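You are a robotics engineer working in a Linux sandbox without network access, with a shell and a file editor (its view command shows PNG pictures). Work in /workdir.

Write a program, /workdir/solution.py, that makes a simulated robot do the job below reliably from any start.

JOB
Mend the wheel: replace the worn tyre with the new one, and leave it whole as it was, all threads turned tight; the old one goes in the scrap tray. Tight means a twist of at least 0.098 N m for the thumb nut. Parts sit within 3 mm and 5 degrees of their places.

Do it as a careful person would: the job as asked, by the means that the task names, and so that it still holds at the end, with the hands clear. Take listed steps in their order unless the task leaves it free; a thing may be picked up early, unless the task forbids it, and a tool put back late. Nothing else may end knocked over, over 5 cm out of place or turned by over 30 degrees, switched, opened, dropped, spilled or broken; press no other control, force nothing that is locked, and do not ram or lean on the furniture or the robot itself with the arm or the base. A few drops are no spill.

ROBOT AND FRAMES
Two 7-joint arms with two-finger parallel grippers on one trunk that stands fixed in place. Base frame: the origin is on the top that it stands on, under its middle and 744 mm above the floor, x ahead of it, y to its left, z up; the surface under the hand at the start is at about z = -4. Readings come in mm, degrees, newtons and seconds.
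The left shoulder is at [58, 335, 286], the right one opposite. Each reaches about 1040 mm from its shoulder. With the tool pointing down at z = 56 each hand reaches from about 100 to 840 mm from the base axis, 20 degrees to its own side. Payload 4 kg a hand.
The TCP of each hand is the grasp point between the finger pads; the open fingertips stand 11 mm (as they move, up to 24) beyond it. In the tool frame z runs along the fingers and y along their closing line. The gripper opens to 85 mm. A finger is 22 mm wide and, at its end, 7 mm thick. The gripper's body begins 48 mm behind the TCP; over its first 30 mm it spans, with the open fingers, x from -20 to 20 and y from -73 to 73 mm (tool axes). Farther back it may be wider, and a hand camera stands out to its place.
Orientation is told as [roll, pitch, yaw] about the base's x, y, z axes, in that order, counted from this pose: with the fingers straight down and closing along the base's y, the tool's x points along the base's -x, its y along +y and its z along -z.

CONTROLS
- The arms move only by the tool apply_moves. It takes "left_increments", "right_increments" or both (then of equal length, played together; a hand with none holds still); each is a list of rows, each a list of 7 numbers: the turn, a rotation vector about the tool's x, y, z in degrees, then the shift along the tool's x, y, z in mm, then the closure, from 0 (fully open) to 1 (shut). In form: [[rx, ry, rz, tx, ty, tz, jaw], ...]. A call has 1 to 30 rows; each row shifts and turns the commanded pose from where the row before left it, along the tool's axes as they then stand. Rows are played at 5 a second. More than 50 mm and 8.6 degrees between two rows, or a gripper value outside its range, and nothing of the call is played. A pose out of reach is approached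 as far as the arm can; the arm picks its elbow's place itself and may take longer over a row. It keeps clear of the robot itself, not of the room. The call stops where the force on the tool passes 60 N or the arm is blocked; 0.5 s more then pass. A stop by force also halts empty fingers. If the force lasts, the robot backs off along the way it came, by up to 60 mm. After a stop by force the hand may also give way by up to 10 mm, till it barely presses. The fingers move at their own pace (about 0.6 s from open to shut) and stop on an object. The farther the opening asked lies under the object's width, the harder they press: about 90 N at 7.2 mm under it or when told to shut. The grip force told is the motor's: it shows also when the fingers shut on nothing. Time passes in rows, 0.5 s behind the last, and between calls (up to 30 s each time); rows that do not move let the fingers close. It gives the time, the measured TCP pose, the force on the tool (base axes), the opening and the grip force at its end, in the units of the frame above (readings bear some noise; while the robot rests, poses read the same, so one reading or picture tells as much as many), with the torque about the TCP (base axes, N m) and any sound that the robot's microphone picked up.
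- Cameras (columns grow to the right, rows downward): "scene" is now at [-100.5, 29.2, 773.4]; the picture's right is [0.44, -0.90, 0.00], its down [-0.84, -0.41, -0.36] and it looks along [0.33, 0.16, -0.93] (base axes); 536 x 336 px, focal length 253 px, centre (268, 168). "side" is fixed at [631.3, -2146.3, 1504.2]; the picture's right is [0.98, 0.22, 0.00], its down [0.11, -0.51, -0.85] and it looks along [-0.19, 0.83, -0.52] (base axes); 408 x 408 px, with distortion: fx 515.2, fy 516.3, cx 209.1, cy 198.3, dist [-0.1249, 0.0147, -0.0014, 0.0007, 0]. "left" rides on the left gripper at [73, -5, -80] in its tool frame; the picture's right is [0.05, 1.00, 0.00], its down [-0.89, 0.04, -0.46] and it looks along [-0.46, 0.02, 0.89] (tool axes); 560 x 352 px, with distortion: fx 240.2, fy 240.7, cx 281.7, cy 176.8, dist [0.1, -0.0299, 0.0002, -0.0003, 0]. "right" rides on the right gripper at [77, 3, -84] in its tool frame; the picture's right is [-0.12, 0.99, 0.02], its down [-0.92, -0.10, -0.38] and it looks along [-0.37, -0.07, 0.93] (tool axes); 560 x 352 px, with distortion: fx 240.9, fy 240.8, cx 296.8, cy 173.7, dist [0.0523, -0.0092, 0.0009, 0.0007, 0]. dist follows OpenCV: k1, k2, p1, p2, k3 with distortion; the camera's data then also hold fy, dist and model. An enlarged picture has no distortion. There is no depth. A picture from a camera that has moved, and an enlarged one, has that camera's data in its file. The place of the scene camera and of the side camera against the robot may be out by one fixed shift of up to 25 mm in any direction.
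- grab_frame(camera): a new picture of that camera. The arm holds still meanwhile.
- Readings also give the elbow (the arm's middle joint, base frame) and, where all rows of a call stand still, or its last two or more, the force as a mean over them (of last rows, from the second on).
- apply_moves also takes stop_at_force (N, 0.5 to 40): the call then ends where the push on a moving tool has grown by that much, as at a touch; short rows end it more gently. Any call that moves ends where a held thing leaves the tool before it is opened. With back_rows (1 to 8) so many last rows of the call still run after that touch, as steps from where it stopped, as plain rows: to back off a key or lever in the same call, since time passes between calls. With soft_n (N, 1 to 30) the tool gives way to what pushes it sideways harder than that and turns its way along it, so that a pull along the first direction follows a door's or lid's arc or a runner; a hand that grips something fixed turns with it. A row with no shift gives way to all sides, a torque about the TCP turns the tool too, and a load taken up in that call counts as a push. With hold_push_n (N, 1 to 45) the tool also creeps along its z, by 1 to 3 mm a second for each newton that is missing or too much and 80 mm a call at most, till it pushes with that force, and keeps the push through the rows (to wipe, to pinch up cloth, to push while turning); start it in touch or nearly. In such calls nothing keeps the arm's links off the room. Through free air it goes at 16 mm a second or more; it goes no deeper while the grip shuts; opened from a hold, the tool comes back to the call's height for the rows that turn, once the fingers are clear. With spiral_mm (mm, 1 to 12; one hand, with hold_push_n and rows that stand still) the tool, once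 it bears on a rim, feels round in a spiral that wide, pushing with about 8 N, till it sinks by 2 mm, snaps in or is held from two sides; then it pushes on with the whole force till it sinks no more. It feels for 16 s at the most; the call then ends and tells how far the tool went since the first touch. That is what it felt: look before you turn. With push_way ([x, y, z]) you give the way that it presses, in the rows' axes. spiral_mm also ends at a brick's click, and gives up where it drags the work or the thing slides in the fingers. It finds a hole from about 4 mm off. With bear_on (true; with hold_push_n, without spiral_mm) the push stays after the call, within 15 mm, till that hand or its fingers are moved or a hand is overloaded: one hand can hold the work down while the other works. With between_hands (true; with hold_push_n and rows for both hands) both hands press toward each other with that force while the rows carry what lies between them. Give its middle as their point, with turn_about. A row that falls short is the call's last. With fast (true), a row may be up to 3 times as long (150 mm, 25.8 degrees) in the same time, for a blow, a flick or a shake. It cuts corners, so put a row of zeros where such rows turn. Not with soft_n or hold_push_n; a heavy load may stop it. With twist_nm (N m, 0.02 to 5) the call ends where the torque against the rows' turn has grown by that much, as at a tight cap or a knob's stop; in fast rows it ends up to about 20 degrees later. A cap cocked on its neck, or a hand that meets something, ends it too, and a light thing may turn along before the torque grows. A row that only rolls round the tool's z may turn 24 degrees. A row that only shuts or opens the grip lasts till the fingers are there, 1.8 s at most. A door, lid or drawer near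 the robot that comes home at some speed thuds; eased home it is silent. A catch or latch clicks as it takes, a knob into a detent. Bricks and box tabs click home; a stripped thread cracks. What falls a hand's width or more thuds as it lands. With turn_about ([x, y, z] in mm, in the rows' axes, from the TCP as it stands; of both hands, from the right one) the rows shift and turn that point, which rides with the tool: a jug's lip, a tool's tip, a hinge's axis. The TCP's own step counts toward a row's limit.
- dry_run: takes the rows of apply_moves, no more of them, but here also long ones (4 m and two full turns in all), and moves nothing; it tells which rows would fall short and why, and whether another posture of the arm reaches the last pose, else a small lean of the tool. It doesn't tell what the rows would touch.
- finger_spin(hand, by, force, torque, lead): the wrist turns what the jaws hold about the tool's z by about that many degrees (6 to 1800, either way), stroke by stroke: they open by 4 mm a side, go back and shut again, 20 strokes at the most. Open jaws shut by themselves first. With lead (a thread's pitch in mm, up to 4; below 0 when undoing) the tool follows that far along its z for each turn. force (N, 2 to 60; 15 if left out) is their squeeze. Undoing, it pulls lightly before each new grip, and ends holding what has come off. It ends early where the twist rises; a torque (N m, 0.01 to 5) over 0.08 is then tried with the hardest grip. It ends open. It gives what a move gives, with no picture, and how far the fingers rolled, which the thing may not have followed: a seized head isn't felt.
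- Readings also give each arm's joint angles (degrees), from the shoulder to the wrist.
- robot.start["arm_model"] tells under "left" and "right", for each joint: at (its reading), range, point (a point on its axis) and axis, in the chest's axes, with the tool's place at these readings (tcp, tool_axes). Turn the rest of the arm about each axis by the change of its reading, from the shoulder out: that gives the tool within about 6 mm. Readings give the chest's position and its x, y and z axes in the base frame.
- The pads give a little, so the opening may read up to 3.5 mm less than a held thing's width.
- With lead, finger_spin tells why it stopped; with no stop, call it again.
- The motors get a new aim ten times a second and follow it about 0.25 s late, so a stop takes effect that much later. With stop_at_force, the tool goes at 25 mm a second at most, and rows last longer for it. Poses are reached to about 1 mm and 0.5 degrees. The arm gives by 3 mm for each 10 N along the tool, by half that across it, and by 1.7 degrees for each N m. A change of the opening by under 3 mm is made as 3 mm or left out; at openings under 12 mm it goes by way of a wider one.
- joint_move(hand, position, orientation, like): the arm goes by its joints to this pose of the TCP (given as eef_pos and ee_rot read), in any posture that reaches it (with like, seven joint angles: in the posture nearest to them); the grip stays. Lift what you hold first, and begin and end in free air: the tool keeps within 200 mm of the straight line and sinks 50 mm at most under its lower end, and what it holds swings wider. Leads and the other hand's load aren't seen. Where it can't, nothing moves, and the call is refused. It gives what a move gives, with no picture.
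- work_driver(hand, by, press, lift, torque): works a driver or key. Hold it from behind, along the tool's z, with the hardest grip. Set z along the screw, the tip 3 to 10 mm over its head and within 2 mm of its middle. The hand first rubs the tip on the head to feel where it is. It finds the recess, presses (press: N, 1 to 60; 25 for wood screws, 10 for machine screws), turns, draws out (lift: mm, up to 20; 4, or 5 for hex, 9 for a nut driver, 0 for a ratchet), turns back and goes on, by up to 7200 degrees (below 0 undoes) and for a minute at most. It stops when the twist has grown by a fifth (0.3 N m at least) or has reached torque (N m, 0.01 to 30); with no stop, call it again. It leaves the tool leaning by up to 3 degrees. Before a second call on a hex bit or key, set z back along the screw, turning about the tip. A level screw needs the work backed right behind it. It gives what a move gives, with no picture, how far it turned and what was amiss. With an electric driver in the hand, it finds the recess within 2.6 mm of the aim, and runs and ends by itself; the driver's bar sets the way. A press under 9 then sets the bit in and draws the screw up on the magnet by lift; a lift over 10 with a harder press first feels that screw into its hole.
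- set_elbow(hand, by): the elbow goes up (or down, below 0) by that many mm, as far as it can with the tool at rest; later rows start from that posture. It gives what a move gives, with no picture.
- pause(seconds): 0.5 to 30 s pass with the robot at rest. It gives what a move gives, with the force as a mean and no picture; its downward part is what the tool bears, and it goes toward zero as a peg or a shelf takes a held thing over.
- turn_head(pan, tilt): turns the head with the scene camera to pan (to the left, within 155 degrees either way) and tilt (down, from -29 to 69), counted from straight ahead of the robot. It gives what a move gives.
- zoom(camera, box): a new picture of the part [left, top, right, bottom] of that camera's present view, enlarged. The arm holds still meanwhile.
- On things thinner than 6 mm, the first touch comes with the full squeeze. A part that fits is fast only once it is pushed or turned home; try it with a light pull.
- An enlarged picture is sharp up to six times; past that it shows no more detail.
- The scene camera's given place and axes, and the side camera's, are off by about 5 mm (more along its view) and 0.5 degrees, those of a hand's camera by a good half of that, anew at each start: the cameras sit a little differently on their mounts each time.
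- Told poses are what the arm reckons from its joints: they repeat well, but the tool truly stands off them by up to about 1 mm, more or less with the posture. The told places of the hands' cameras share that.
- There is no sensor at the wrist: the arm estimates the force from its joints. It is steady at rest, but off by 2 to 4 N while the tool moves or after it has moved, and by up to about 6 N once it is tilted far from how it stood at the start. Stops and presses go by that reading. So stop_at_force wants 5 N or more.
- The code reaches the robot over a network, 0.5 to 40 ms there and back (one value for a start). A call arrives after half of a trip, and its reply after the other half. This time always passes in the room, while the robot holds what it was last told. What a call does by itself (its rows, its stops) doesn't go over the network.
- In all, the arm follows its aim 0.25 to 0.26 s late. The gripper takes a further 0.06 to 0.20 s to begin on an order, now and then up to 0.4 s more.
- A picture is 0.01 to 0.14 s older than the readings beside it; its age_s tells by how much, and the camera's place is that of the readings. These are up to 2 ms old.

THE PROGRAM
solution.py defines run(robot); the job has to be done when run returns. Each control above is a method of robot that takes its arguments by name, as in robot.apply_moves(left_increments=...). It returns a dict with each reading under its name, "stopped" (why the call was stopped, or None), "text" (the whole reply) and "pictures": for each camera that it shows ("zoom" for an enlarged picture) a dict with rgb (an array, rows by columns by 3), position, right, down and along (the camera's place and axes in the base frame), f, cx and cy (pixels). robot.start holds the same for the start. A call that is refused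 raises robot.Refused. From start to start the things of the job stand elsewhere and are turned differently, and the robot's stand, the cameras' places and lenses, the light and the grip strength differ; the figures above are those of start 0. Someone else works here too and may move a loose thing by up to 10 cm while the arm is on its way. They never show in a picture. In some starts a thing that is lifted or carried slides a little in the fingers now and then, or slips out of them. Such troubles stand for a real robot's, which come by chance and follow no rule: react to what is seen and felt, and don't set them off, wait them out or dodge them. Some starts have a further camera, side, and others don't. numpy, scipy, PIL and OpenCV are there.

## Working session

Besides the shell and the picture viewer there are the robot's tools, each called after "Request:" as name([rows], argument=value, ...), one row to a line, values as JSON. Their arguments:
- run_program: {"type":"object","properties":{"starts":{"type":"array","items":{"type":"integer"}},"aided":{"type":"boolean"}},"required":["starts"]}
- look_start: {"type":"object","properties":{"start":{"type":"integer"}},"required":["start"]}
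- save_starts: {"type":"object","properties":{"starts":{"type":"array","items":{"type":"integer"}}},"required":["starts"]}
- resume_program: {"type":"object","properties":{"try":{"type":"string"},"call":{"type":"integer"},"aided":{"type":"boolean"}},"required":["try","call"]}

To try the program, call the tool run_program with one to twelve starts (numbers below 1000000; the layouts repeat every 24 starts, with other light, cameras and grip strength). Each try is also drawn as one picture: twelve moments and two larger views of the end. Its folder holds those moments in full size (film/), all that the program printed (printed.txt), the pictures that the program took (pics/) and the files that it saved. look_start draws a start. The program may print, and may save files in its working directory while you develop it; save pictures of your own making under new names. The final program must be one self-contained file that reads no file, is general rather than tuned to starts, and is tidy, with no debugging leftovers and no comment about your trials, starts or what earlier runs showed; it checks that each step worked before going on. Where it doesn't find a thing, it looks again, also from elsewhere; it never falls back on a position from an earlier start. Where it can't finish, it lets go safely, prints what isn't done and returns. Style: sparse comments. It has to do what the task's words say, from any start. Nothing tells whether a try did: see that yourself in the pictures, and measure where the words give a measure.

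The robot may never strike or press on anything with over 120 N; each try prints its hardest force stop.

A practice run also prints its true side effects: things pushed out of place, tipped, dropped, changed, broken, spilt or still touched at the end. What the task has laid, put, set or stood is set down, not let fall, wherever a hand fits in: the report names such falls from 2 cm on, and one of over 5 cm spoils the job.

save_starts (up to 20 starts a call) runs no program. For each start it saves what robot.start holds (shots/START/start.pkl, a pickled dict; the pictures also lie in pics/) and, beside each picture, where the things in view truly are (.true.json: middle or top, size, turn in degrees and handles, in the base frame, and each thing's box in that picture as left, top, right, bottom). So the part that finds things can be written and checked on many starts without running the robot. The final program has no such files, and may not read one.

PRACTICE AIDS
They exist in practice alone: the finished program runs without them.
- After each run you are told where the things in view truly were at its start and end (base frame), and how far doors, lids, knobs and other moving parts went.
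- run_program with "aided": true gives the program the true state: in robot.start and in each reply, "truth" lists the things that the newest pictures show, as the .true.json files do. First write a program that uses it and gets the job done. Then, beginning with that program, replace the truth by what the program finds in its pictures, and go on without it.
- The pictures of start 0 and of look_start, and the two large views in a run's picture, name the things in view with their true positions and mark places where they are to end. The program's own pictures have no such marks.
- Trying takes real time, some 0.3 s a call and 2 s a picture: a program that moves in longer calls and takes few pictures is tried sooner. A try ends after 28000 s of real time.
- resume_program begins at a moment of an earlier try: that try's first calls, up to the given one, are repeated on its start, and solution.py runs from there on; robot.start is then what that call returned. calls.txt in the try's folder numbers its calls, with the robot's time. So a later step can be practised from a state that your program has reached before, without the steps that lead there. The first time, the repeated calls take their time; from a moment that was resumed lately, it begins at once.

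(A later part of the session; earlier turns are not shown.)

View /workdir/ov0.png

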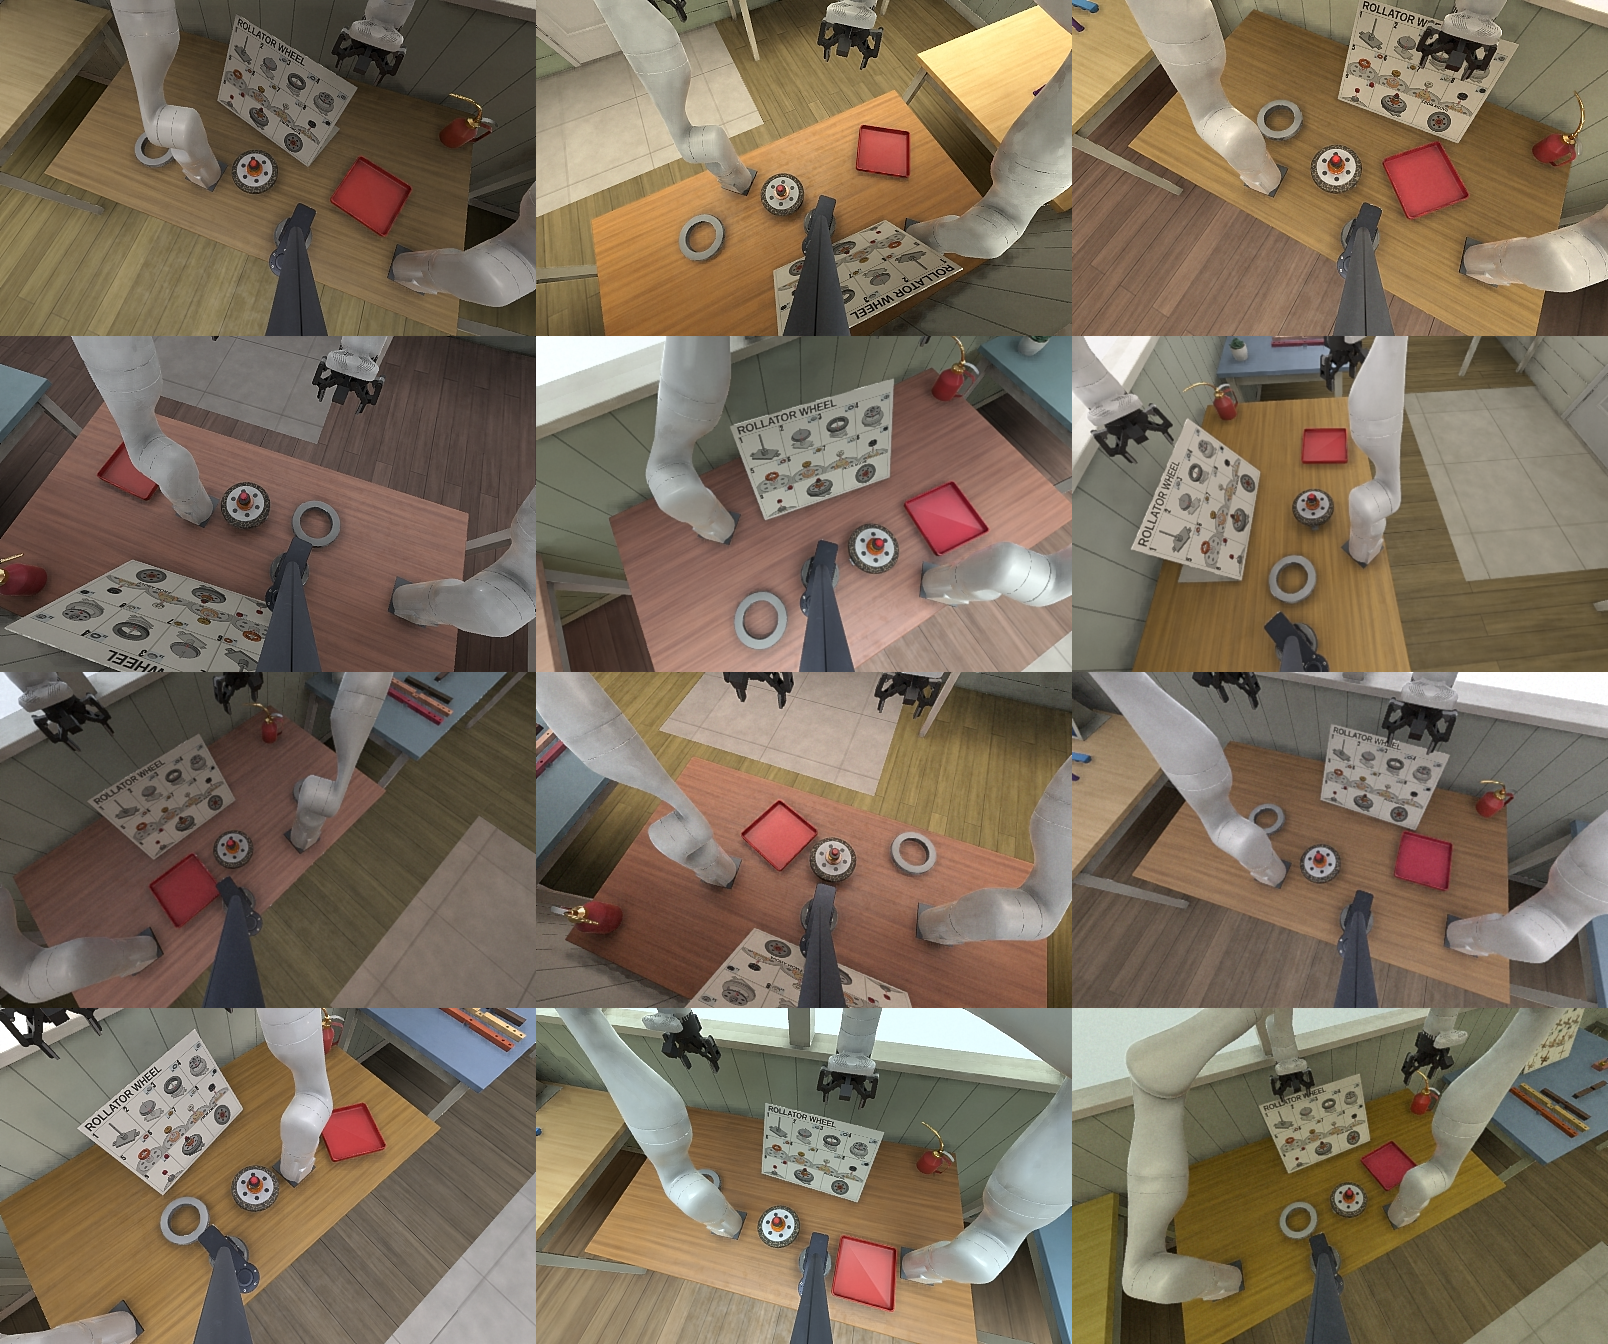

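View /workdir/ov1.png

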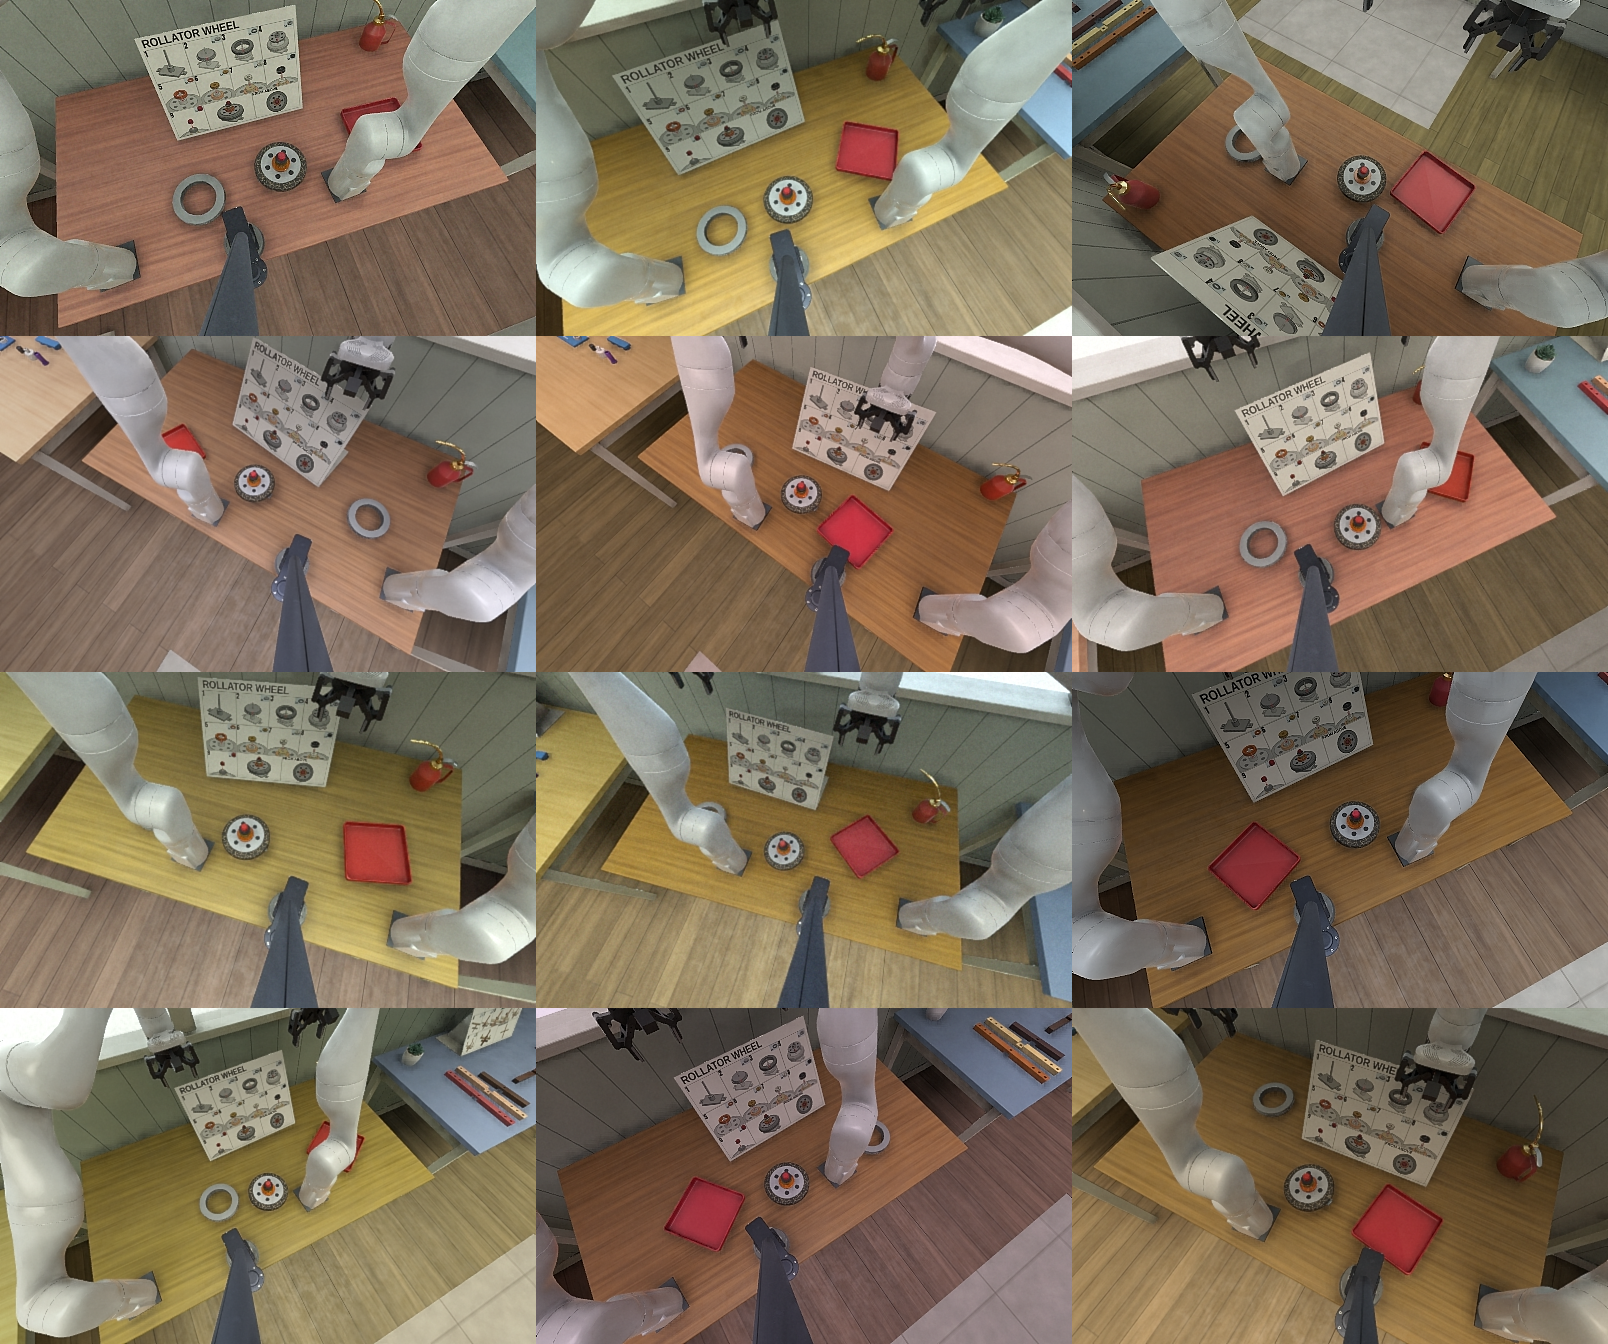

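```bash
cd /workdir; cat > solution.py <<'E'
import numpy as np
from PIL import Image
def proj(p,X):
    d=np.array(X)-p['position']
    z=d@p['along']
    return p['cx']+p['f']*(d@p['right'])/z, p['cy']+p['f']*(d@p['down'])/z
def run(robot):
    s=robot.start
    print(s['truth'])
    print([a for a in dir(robot) if not a.startswith('_')])
    for i,b in enumerate([[190,40,360,185],[190,55,280,130],[270,40,360,120],[205,110,295,185],[275,90,360,170],[308,183,368,243],[195,255,255,315]]):
        r=robot.zoom(camera='scene',box=b)
        p=r['pictures']['zoom']
        print({k:v for k,v in p.items() if k!='rgb'},p['rgb'].shape)
    print(r)
E
```

```text
(no output)
```

Request:
run_program(starts=[4], aided=true)

```text
start 4: the program ran to its end; ended at 0 s after 7 calls; force stops 0; side effects: none; picture: runs/003_start4/film.png
truly, at the start (base frame, mm): new tyre middle [-153.0, 124.0, 8.0], turned -125.0 degrees; outer rim middle [104.0, -127.0, 56.0], turned -45.0 degrees; reflector ring middle [104.0, -127.0, 61.0], turned -45.0 degrees; flanged bush middle [104.0, -127.0, 70.0], turned -45.0 degrees; thumb nut middle [104.0, -127.0, 91.0], turned -45.0 degrees; axle cap middle [104.0, -127.0, 104.0], turned -45.0 degrees; worn tyre middle [104.0, -127.0, 40.0], turned -45.0 degrees; scrap tray top [265.0, -331.0, 0.0], turned -51.0 degrees; wheel leaflet middle [319.0, 83.0, 132.0], turned -55.0 degrees; scrap tray middle [265.0, -331.0, 8.0], turned -51.0 degrees
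truly, at the end (base frame, mm): new tyre middle [-153.0, 124.0, 8.0], turned -125.0 degrees; outer rim middle [104.0, -127.0, 56.0], turned -45.0 degrees; reflector ring middle [104.0, -127.0, 61.0], turned -45.0 degrees; flanged bush middle [104.0, -127.0, 70.0], turned -45.0 degrees; thumb nut middle [104.0, -127.0, 91.0], turned -45.0 degrees; axle cap middle [104.0, -127.0, 104.0], turned -45.0 degrees; worn tyre middle [104.0, -127.0, 40.0], turned -45.0 degrees; scrap tray top [265.0, -331.0, 0.0], turned -51.0 degrees; wheel leaflet middle [319.0, 83.0, 132.0], turned -55.0 degrees; scrap tray middle [265.0, -331.0, 8.0], turned -51.0 degrees
uter rim', 'centre': [104.0, -127.0, 56.0], 'size': [106.0, 106.0, 29.0], 'yaw': -45.0, 'tilt': 0, 'foot_top_z': [42.0, 70.0]}, {'name': 'reflector ring', 'centre': [104.0, -127.0, 61.0], 'size': [48.0, 48.0, 11.0], 'yaw': -45.0, 'tilt': 0, 'foot_top_z': [56.0, 67.0]}, {'name': 'flanged bush', 'centre': [104.0, -127.0, 70.0], 'size': [33.0, 33.0, 15.0], 'yaw': -45.0, 'tilt': 0, 'foot_top_z': [63.0, 78.0]}, {'name': 'thumb nut', 'centre': [104.0, -127.0, 91.0], 'size': [32.0, 32.0, 10.0], 'yaw': -45.0, 'tilt': 0, 'foot_top_z': [86.0, 97.0]}, {'name': 'axle cap', 'centre': [104.0, -127.0, 104.0], 'size': [19.0, 19.0, 14.0], 'yaw': -45.0, 'tilt': 0, 'foot_top_z': [97.0, 111.0]}, {'name': 'worn tyre', 'centre': [104.0, -127.0, 40.0], 'size': [141.0, 141.0, 24.0], 'yaw': -45.0, 'tilt': 0, 'foot_top_z': [28.0, 52.0]}, {'name': 'scrap tray', 'top': [265.0, -331.0, 0.0], 'size': [176.0, 176.0], 'yaw': -51.0}, {'name': 'wheel leaflet', 'centre': [319.0, 83.0, 132.0], 'size': [429.0, 197.0, 271.0], 'yaw': -55.0, 'tilt': 0, 'foot_top_z': [-4.0, 267.0]}, {'name': 'scrap tray', 'centre': [265.0, -331.0, 8.0], 'size': [186.0, 186.0, 23.0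], 'yaw': -51.0, 'tilt': 0, 'foot_top_z': [-4.0, 19.0]}], 'pictures': {'zoom': {'position': array([-96.2,  18. , 773.4]), 'right': array([ 0.2704, -0.9628,  0.    ]), 'down': array([-0.8973, -0.252 , -0.3624]), 'along': array([ 0.3489,  0.098 , -0.932 ]), 'f': 1447.0, 'cx': 508.8, 'cy': -487.2, 'age_s': 0.082, 'rgb': array([[[148, 113, 101],
        [150, 114, 102],
        [152, 115, 103],
        ...,
        [ 69,  76,  87],
        [ 70,  77,  87],
        [ 64,  70,  81]],

       [[148, 112, 100],
        [149, 114, 101],
        [151, 115, 103],
        ...,
        [ 71,  77,  88],
        [ 66,  73,  83],
        [ 61,  68,  78]],

       [[148, 112, 100],
        [149, 113, 101],
        [149, 112, 101],
        ...,
        [ 68,  74,  85],
        [ 65,  72,  83],
        [ 67,  73,  84]],

       ...,

       [[178, 137, 121],
        [178, 137, 121],
        [177, 136, 120],
        ...,
        [ 73,  80,  92],
        [ 71,  78,  90],
        [ 73,  79,  92]],

       [[177, 137, 120],
        [176, 136, 120],
        [174, 135, 119],
        ...,
        [ 72,  80,  91],
        [ 73,  80,  92],
        [ 74,  81,  92]],

       [[175, 135, 118],
        [173, 133, 118],
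        [171, 132, 116],
        ...,
        [ 73,  81,  92],
        [ 74,  81,  93],
        [ 74,  81,  93]]], shape=(336, 536, 3), dtype=uint8)}}}
```

```bash
cd /workdir; ls -R runs/003_start4; head -c 4500 runs/003_start4/printed.txt | tail -c 3000; cat > mont.py <<'E'
import sys
from PIL import Image, ImageDraw
def mont(files,out,cols=3,scale=1.0,label=True):
    ims=[Image.open(f).convert('RGB') if isinstance(f,str) else f for f in files]
    ims=[i.resize((int(i.width*scale),int(i.height*scale)),Image.LANCZOS) for i in ims]
    w=max(i.width for i in ims);h=max(i.height for i in ims)
    rows=(len(ims)+cols-1)//cols
    im=Image.new('RGB',(w*min(cols,len(ims)),h*rows))
    for k,i in enumerate(ims):
        im.paste(i,(w*(k%cols),h*(k//cols)))
        if label and isinstance(files[k],str):
            ImageDraw.Draw(im).text((w*(k%cols)+3,h*(k//cols)+3),files[k].replace('runs/','').replace('/pics','').replace('.png',''),fill=(255,255,0))
    im.save(out)
if __name__=='__main__':
    mont(sys.argv[4:],sys.argv[1],int(sys.argv[2]),float(sys.argv[3]))
E
python3 mont.py m.png 3 1.1 runs/003_start4/pics/*zoom*.png
```

```text
runs/003_start4:
calls.txt
film
film.png
pics
printed.txt
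solution.py

runs/003_start4/film:
00_0s.png
01_0s.png
02_0s.png
03_0s.png
04_0s.png
05_0s.png
06_0s.png
07_0s.png
08_0s.png
09_0s.png
10_0s.png
11_0s.png

runs/003_start4/pics:
000_left.json
000_left.png
000_right.json
000_right.png
000_scene.json
000_scene.png
000_side.json
000_side.png
001_zoom.json
001_zoom.png
002_zoom.json
002_zoom.png
003_zoom.json
003_zoom.png
004_zoom.json
004_zoom.png
005_zoom.json
005_zoom.png
006_zoom.json
006_zoom.png
007_zoom.json
007_zoom.png
 'along': array([ 0.3489,  0.0979, -0.932 ]), 'f': 598.8, 'cx': 251.8, 'cy': 296.6, 'age_s': 0.106} (336, 536, 3)
{'position': array([-96.2,  18. , 773.4]), 'right': array([ 0.2703, -0.9628,  0.    ]), 'down': array([-0.8973, -0.2519, -0.3624]), 'along': array([ 0.3489,  0.0979, -0.932 ]), 'f': 1157.6, 'cx': 415.8, 'cy': 506.2, 'age_s': 0.093} (336, 536, 3)
{'position': array([-96.2,  18. , 773.4]), 'right': array([ 0.2703, -0.9628,  0.    ]), 'down': array([-0.8973, -0.2519, -0.3624]), 'along': array([ 0.3489,  0.0979, -0.932 ]), 'f': 1085.3, 'cx': 70.6, 'cy': 537.6, 'age_s': 0.103} (336, 536, 3)
{'position': array([-96.2,  18. , 773.4]), 'right': array([ 0.2703, -0.9628,  0.    ]), 'down': array([-0.8973, -0.252 , -0.3624]), 'along': array([ 0.3489,  0.098 , -0.932 ]), 'f': 1157.6, 'cx': 348.6, 'cy': 259.8, 'age_s': 0.089} (336, 536, 3)
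{'position': array([-96.2,  18. , 773.4]), 'right': array([ 0.2704, -0.9628,  0.    ]), 'down': array([-0.8973, -0.252 , -0.3624]), 'along': array([ 0.3489,  0.098 , -0.932 ]), 'f': 1085.3, 'cx': 60.1, 'cy': 327.6, 'age_s': 0.076} (336, 536, 3)
{'position': array([-96.2,  18. , 773.4]), 'right': array([ 0.2704, -0.9628,  0.    ]), 'down': array([-0.8973, -0.252 , -0.3624]), 'along': array([ 0.3489,  0.098 , -0.932 ]), 'f': 1447.0, 'cx': -124.0, 'cy': -84.0, 'age_s': 0.096} (336, 536, 3)
{'position': array([-96.2,  18. , 773.4]), 'right': array([ 0.2704, -0.9628,  0.    ]), 'down': array([-0.8973, -0.252 , -0.3624]), 'along': array([ 0.3489,  0.098 , -0.932 ]), 'f': 1447.0, 'cx': 508.8, 'cy': -487.2, 'age_s': 0.082} (336, 536, 3)
{'stopped': None, 'text': '5.60 times; it has an f, cx and cy of its own', '5.60 times; it has an f, cx and cy of its own': '', 'truth': [{'name': 'new tyre', 'centre': [-153.0, 124.0, 8.0], 'size': [141.0, 141.0, 24.0], 'yaw': -125.0, 'tilt': 0, 'foot_top_z': [-4.0, 20.0]}, {'name': 'outer rim', 'centre': [104.0, -127.0, 56.0], 'size': [106.0, 106.0, 29.0], 'yaw': -45.0, 'tilt': 0, 'foot_top_z': [42.0, 70.0]}, {'name': 'reflector ring', 'centre': [104.0, -127.0, 61.0], 'size': [48.0, 48.0, 11.0], 'yaw': -45.0, 'tilt': 0, 'foot_top_z': [56.0, 67.0]}, {'name': 'flanged bush', 'centre': [104.0, -127.0, 70.0], 'size': [33.0, 33.0, 15.0], 'yaw': -45.0, 'tilt': 0, 'foot_top_z': [63.0, 78.0]}, {'name': 'thumb nut', 'centre': [104.0, -127.0, 91.0], 'size': [32.0, 32.0, 10.0], 'yaw': -45.0, 'tilt': 0, 'foot_top_z': [86.0, 97.0]}, {'name': 'axle cap', 'centre': [104.0, -127.0, 104.0], 'size': [19.0, 19.0, 14.0], 'yaw': -45.0, 'tilt': 0, 'foot_top_z': [97.0, 111.0]}, {'name': 'worn tyre', 'centre': [104.0, -127.0, 40.0], 'size': [141.0, 141.0, 24.0], 'yaw':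 -45.0, 'tilt': 0, 'foot_top_z': [28.0, 52.0]}, {'name': 'scrap tray', 'top': [265.0, -331.0, 0.0], 'size': [176.0, 176.0], 'yaw': -51.0}, {'name': 'wheel leaflet', 'centre': [319.0, 83.0, 132.0], 'size': [429.0, 197.0, 271.0], 'yaw': -55.0, 'tilt': 0, 'foot_top_z': [-4.0, 267.0]}, {'name': 'scrap tray', 'centre': [265.0, -331.0, 8.0], 'size': [
```

View /workdir/m.png

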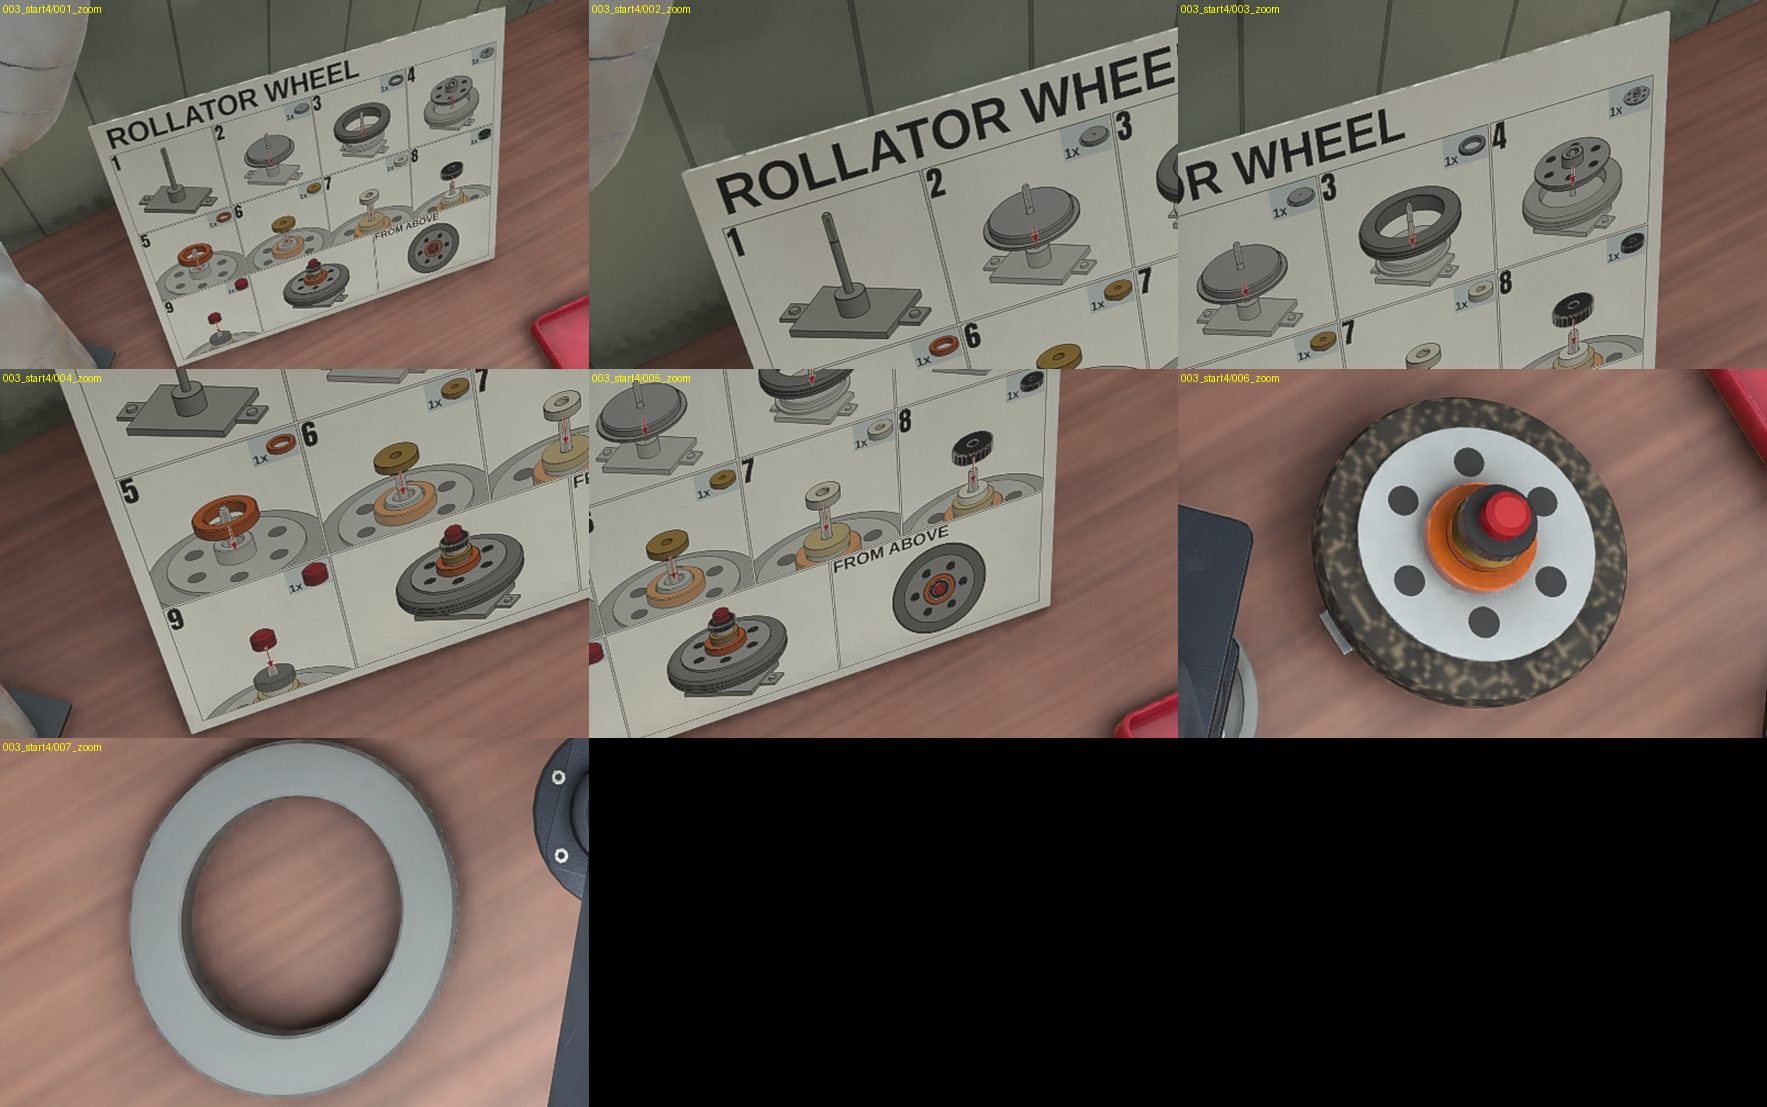

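View /workdir/runs/003_start4/film.png

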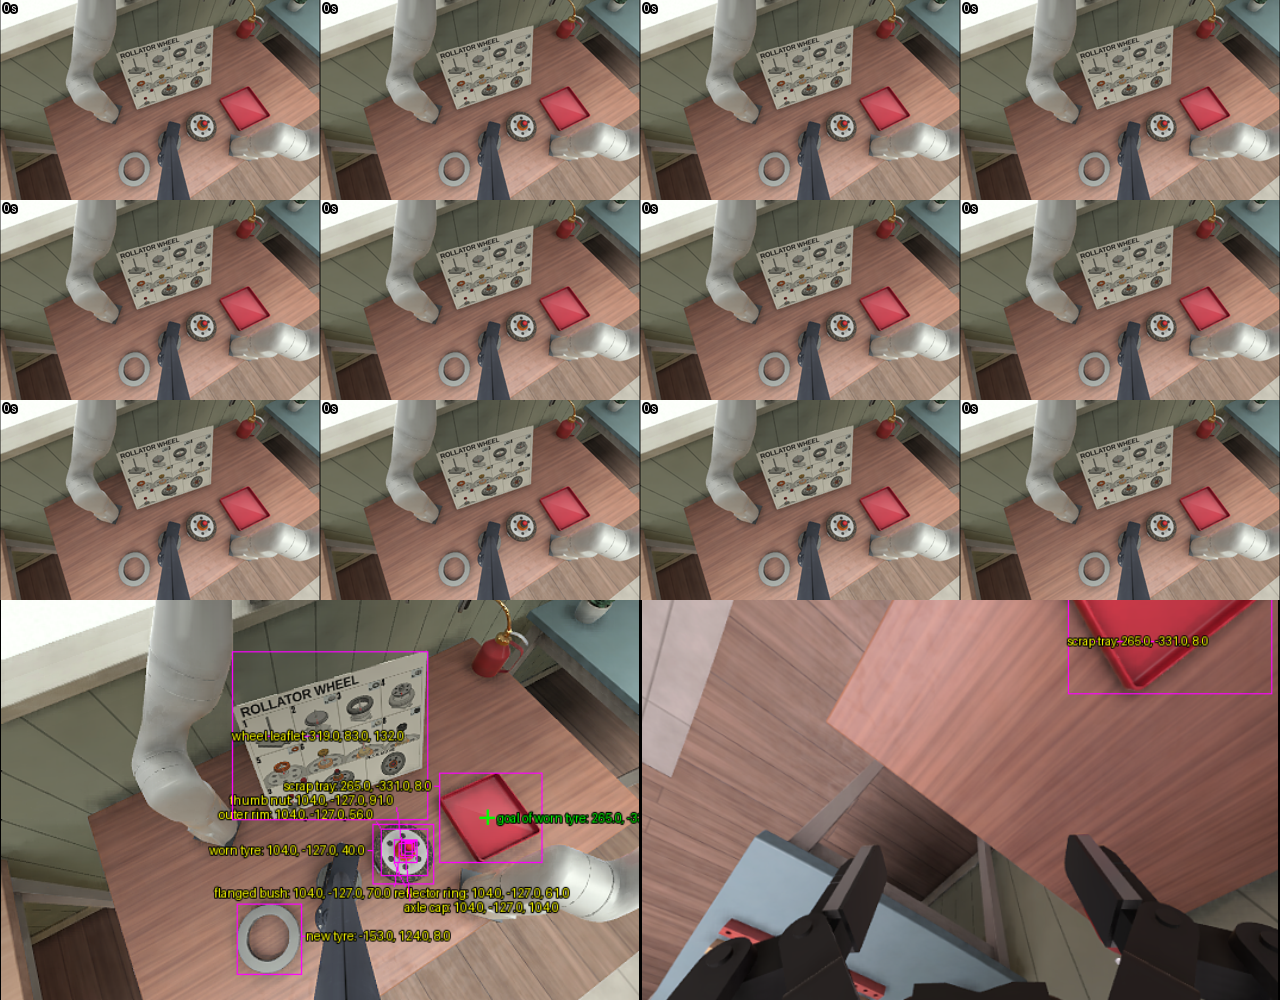

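```bash
cd /workdir; sed -n 2p runs/003_start4/printed.txt; python3 - <<'E'
from mont import mont
import glob
f=sorted(glob.glob('shots/*/pics/000_side.png'),key=lambda s:int(s.split('/')[1]))
mont(f[:8],'m.png',4,1.0)
E
```

```text
['Refused', 'start']
```

View /workdir/m.png

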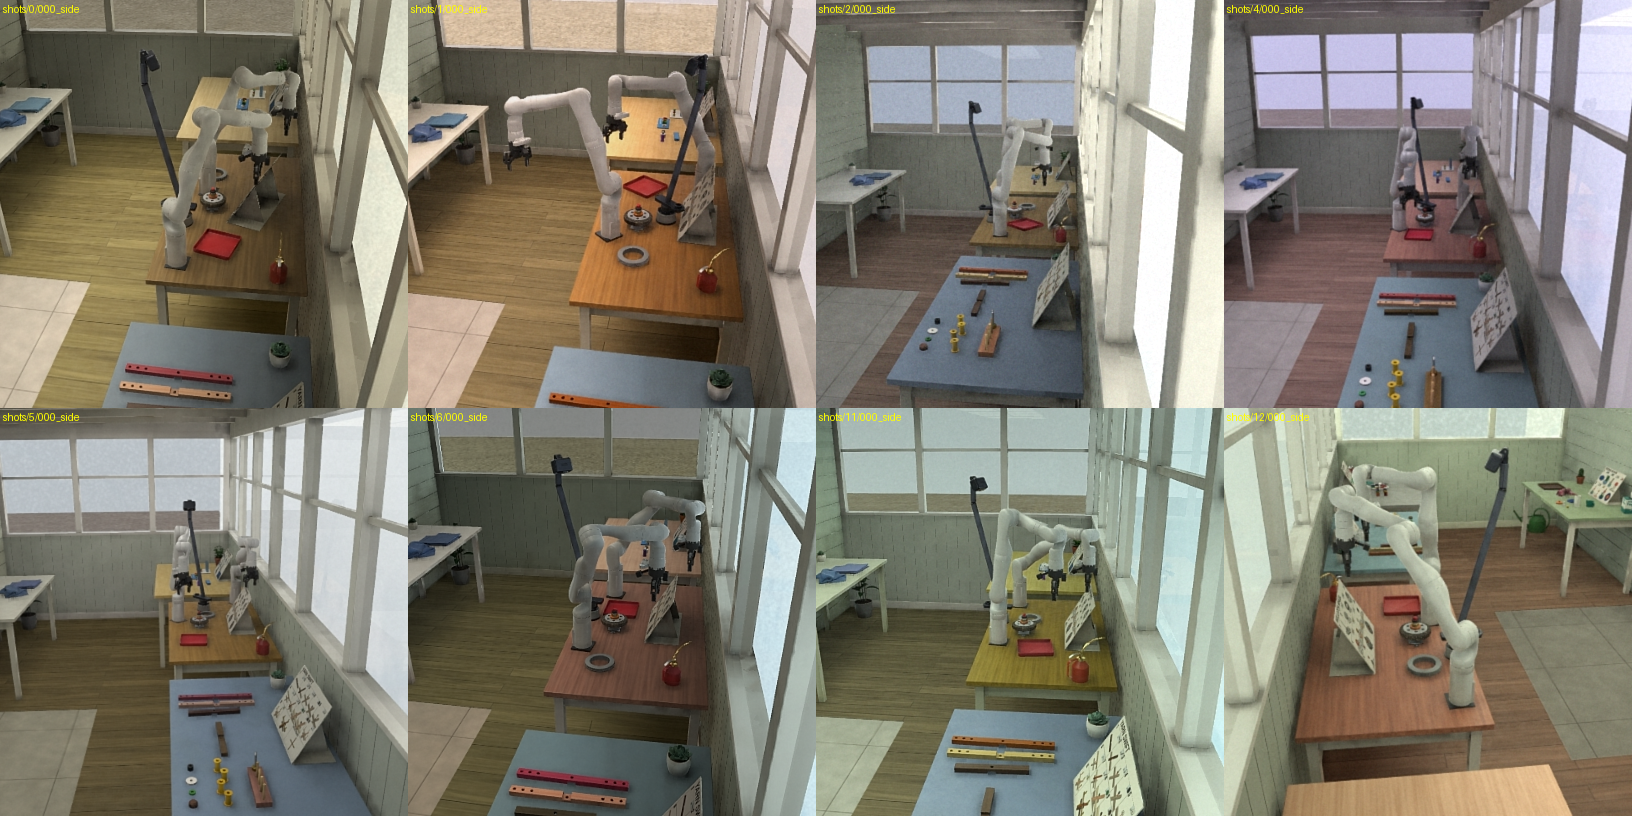

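```bash
cd /workdir; mkdir -p dev; cat > dev/x0.py <<'E'
import numpy as np, cv2, pickle, time
from scipy.spatial.transform import Rotation as Rot
R0=np.diag([-1.,1,-1])
def rpy(a): return Rot.from_euler('xyz',a,degrees=True).as_matrix()@R0
def down(yaw): return rpy([0,0,yaw])
class Arm:
    def __init__(s,robot,name):
        s.robot=robot;s.n=name;s.take(robot.start);s.jaw=max(0,min(1,1-s.opening/85))
    def take(s,r):
        s.r=r;n=s.n
        s.p=np.array(r[n+'_eef_pos']);s.R=rpy(r[n+'_ee_rot']);s.f=np.array(r[n+'_contact_force']);s.opening=r[n+'_opening'];s.q=np.array(r[n+'_joint angles'])
        return r
    def show(s,tag=''):
        r=s.r;n=s.n
        extra=[l for l in r['text'].split('\n') if not l.startswith(('left_','right_','chest','head','t:'))]
        print(tag,'t',r['t'],r[n+'_eef_pos'],r[n+'_ee_rot'],'F',r[n+'_contact_force'],'T',r[n+'_torque'],'op',s.opening,r[n+'_gripper_force'],'q',np.round(s.q).astype(int).tolist(),r['stopped'],extra,list(r.get('pictures',{})))
    def rows(s,p,R,step=40,astep=8):
        p=np.array(p,float);rv=Rot.from_matrix(s.R.T@R).as_rotvec()
        n=int(max(1,np.ceil(np.linalg.norm(p-s.p)/step),np.ceil(np.degrees(np.linalg.norm(rv))/astep)))
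        out=[];Rc=s.R
        for i in range(n):
            out.append([*np.degrees(rv/n).tolist(),*(Rc.T@(p-s.p)/n).tolist(),s.jaw]);Rc=Rc@Rot.from_rotvec(rv/n).as_matrix()
        return out
    def play(s,rows,**k):
        return s.take(s.robot.apply_moves(**{s.n+'_increments':rows},**k))
    def go(s,p,R=None,step=40,**k):
        rows=s.rows(p,s.R if R is None else R,step)
        for i in range(0,len(rows),30):
            r=s.play(rows[i:i+30],**k)
            if r['stopped']:break
        return r
    def grip(s,w):
        s.jaw=float(np.clip(1-w/85,0,1));return s.play([[0,0,0,0,0,0,s.jaw]])
    def still(s,n=3,**k):
        return s.play([[0,0,0,0,0,0,s.jaw]]*n,**k)
    def pic(s): return s.robot.grab_frame(camera=s.n)
    def zoom(s,box): return s.robot.zoom(camera=s.n,box=box)
def T(r,name):
    for t in r.get('truth',[]):
        if t['name']==name and 'centre' in t: return t
E
cat > dev/e1.py <<'E'
def run(robot):
    a=Arm(robot,'right');a.show()
    w=np.array(T(robot.start,'thumb nut')['centre'])
    t=time.time()
    r=robot.dry_run(right_increments=a.rows([w[0],w[1],200],down(90)));print(r['text'],list(r),time.time()-t)
    r=robot.dry_run(right_increments=a.rows([0,0,200],down(90)));print(r['text'],list(r),time.time()-t)
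    l=Arm(robot,'left')
    r=robot.dry_run(left_increments=l.rows([w[0],w[1],60],down(0)));print(r['text'],list(r),time.time()-t)
    a.go([280,0,300]);a.show();print(time.time()-t)
    a.go([w[0],w[1],200],down(90));a.show();print(time.time()-t)
    a.go([w[0],w[1],200],down(90));a.show();print(time.time()-t)
    r=a.pic();print(r['text'],list(r),time.time()-t)
    a.go([w[0],w[1],150],down(90));a.show();a.pic()
    a.zoom([200,120,400,300]);print(time.time()-t)
    for j in [0.2,0.4,0.6,0.7,0.8,0.9,1.0,0.8,0.6,0.4,0]:
        a.jaw=j;a.still(1);a.show(j)
        if j in(0.6,1.0):a.pic()
    a.go([w[0],w[1]-130,150],down(90));a.go([w[0],w[1]-130,80],down(90));a.show();r=a.pic();print(r['truth'])
    a.zoom([220,220,400,352])
    a.go([w[0]+30,w[1]-130,200],down(90))
    a.go([w[0]+60,w[1]-130,200],down(180));a.show();a.pic()
E
cat dev/x0.py dev/e1.py > solution.py
```

```text
(no output)
```

Request:
run_program(starts=[2], aided=true)

```text
start 2: the program ran to its end; ended at 22 s after 31 calls; force stops 0; side effects: none; picture: runs/004_start2/film.png
truly, at the start (base frame, mm): new tyre middle [259.0, 380.0, 7.0], turned -27.0 degrees; outer rim middle [155.0, 135.0, 59.0], turned -96.0 degrees; reflector ring middle [155.0, 135.0, 64.0], turned -96.0 degrees; flanged bush middle [155.0, 135.0, 74.0], turned -96.0 degrees; thumb nut middle [155.0, 135.0, 96.0], turned -96.0 degrees; axle cap middle [155.0, 135.0, 110.0], turned -96.0 degrees; worn tyre middle [155.0, 135.0, 41.0], turned -96.0 degrees; scrap tray top [235.0, -122.0, -1.0], turned -139.0 degrees; wheel leaflet middle [506.0, 16.0, 130.0], turned -92.0 degrees; scrap tray middle [235.0, -122.0, 7.0], turned -139.0 degrees
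truly, at the end (base frame, mm): new tyre middle [259.0, 380.0, 7.0], turned -27.0 degrees; outer rim middle [155.0, 135.0, 59.0], turned -96.0 degrees; reflector ring middle [155.0, 135.0, 64.0], turned -96.0 degrees; flanged bush middle [155.0, 135.0, 74.0], turned -96.0 degrees; axle spacer middle [155.0, 135.0, 86.0], turned -96.0 degrees; thumb nut middle [155.0, 135.0, 96.0], turned -96.0 degrees; axle cap middle [155.0, 135.0, 110.0], turned -96.0 degrees; worn tyre middle [155.0, 135.0, 41.0], turned -96.0 degrees; scrap tray top [235.0, -122.0, -1.0], turned -139.0 degrees; scrap tray middle [235.0, -122.0, 7.0], turned -139.0 degrees; wheel leaflet middle [506.0, 16.0, 130.0], turned -92.0 degrees
f: [360.0, -40.0]"] []
0.4 t 15.4 [155.3, 134.7, 150.6] [0.0, 0.4, 90.3] F [0.2, -1.6, 1.6] T [0.31, -0.01, -0.04] op 50.8 0.1 q [52, 40, -44, 93, 30, 61, 166] None ["right joints allow a turn about the tool's z of: [360.0, -40.0]"] []
0 t 16.5 [155.3, 134.6, 150.5] [0.0, 0.4, 90.3] F [0.2, -1.8, 1.6] T [0.35, 0.0, -0.05] op 84.7 0.1 q [52, 40, -44, 93, 30, 61, 166] None ["right joints allow a turn about the tool's z of: [360.0, -40.0]"] []
 t 18.9 [154.5, 4.6, 79.7] [0.3, 0.1, 89.9] F [-1.3, -1.1, -0.2] T [0.27, 0.05, -0.03] op 84.7 0.1 q [40, 36, -48, 122, 42, 40, 153] None ["right joints allow a turn about the tool's z of: [360.0, -50.0]"] []
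[{'name': 'new tyre', 'centre': [259.0, 380.0, 7.0], 'size': [151.0, 151.0, 26.0], 'yaw': -27.0, 'tilt': 0, 'foot_top_z': [-5.0, 20.0]}, {'name': 'outer rim', 'centre': [155.0, 135.0, 59.0], 'size': [113.0, 113.0, 31.0], 'yaw': -96.0, 'tilt': 0, 'foot_top_z': [43.0, 74.0]}, {'name': 'reflector ring', 'centre': [155.0, 135.0, 64.0], 'size': [52.0, 52.0, 12.0], 'yaw': -96.0, 'tilt': 0, 'foot_top_z': [58.0, 70.0]}, {'name': 'flanged bush', 'centre': [155.0, 135.0, 74.0], 'size': [36.0, 36.0, 16.0], 'yaw': -96.0, 'tilt': 0, 'foot_top_z': [66.0, 82.0]}, {'name': 'axle spacer', 'centre': [155.0, 135.0, 86.0], 'size': [26.0, 26.0, 8.0], 'yaw': -96.0, 'tilt': 0, 'foot_top_z': [82.0, 90.0]}, {'name': 'thumb nut', 'centre': [155.0, 135.0, 96.0], 'size': [34.0, 34.0, 11.0], 'yaw': -96.0, 'tilt': 0, 'foot_top_z': [91.0, 102.0]}, {'name': 'axle cap', 'centre': [155.0, 135.0, 110.0], 'size': [20.0, 20.0, 15.0], 'yaw': -96.0, 'tilt': 0, 'foot_top_z': [102.0, 117.0]}, {'name': 'worn tyre', 'centre': [155.0, 135.0, 41.0], 'size': [151.0, 151.0, 26.0], 'yaw': -96.0, 'tilt': 0, 'foot_top_z': [28.0, 54.0]}, {'name': 'scrap tray', 'top': [235.0, -122.0, -1.0], 'size': [189.0, 189.0], 'yaw': -139.0}, {'name': 'scrap tray', 'centre': [235.0, -122.0, 7.0], 'size': [199.0, 199.0, 25.0], 'yaw': -139.0, 'tilt': 0, 'foot_top_z': [-5.0, 19.0]}, {'name': 'wheel leaflet', 'centre': [506.0, 16.0, 130.0], 'size': [430.0, 197.0, 272.0], 'yaw': -92.0, 'tilt': 0, 'foot_top_z': [-5.0, 266.0]}]
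 t 22.5 [200.8, 4.6, 200.0] [0.0, 0.1, 141.6] F [0.1, -1.9, -0.3] T [0.16, 0.1, -0.05] op 84.7 0.1 q [28, 81, -124, 110, 68, 118, 175] None ['right hand out of reach, approached as far as the arm can: row 8 (row 8: joint 6, 7 at its end (1 is at the shoulder); short by 3.0 mm and 7.0 degrees)', "right joints allow a turn about the tool's z of: [360.0, 0.0]"] []
```

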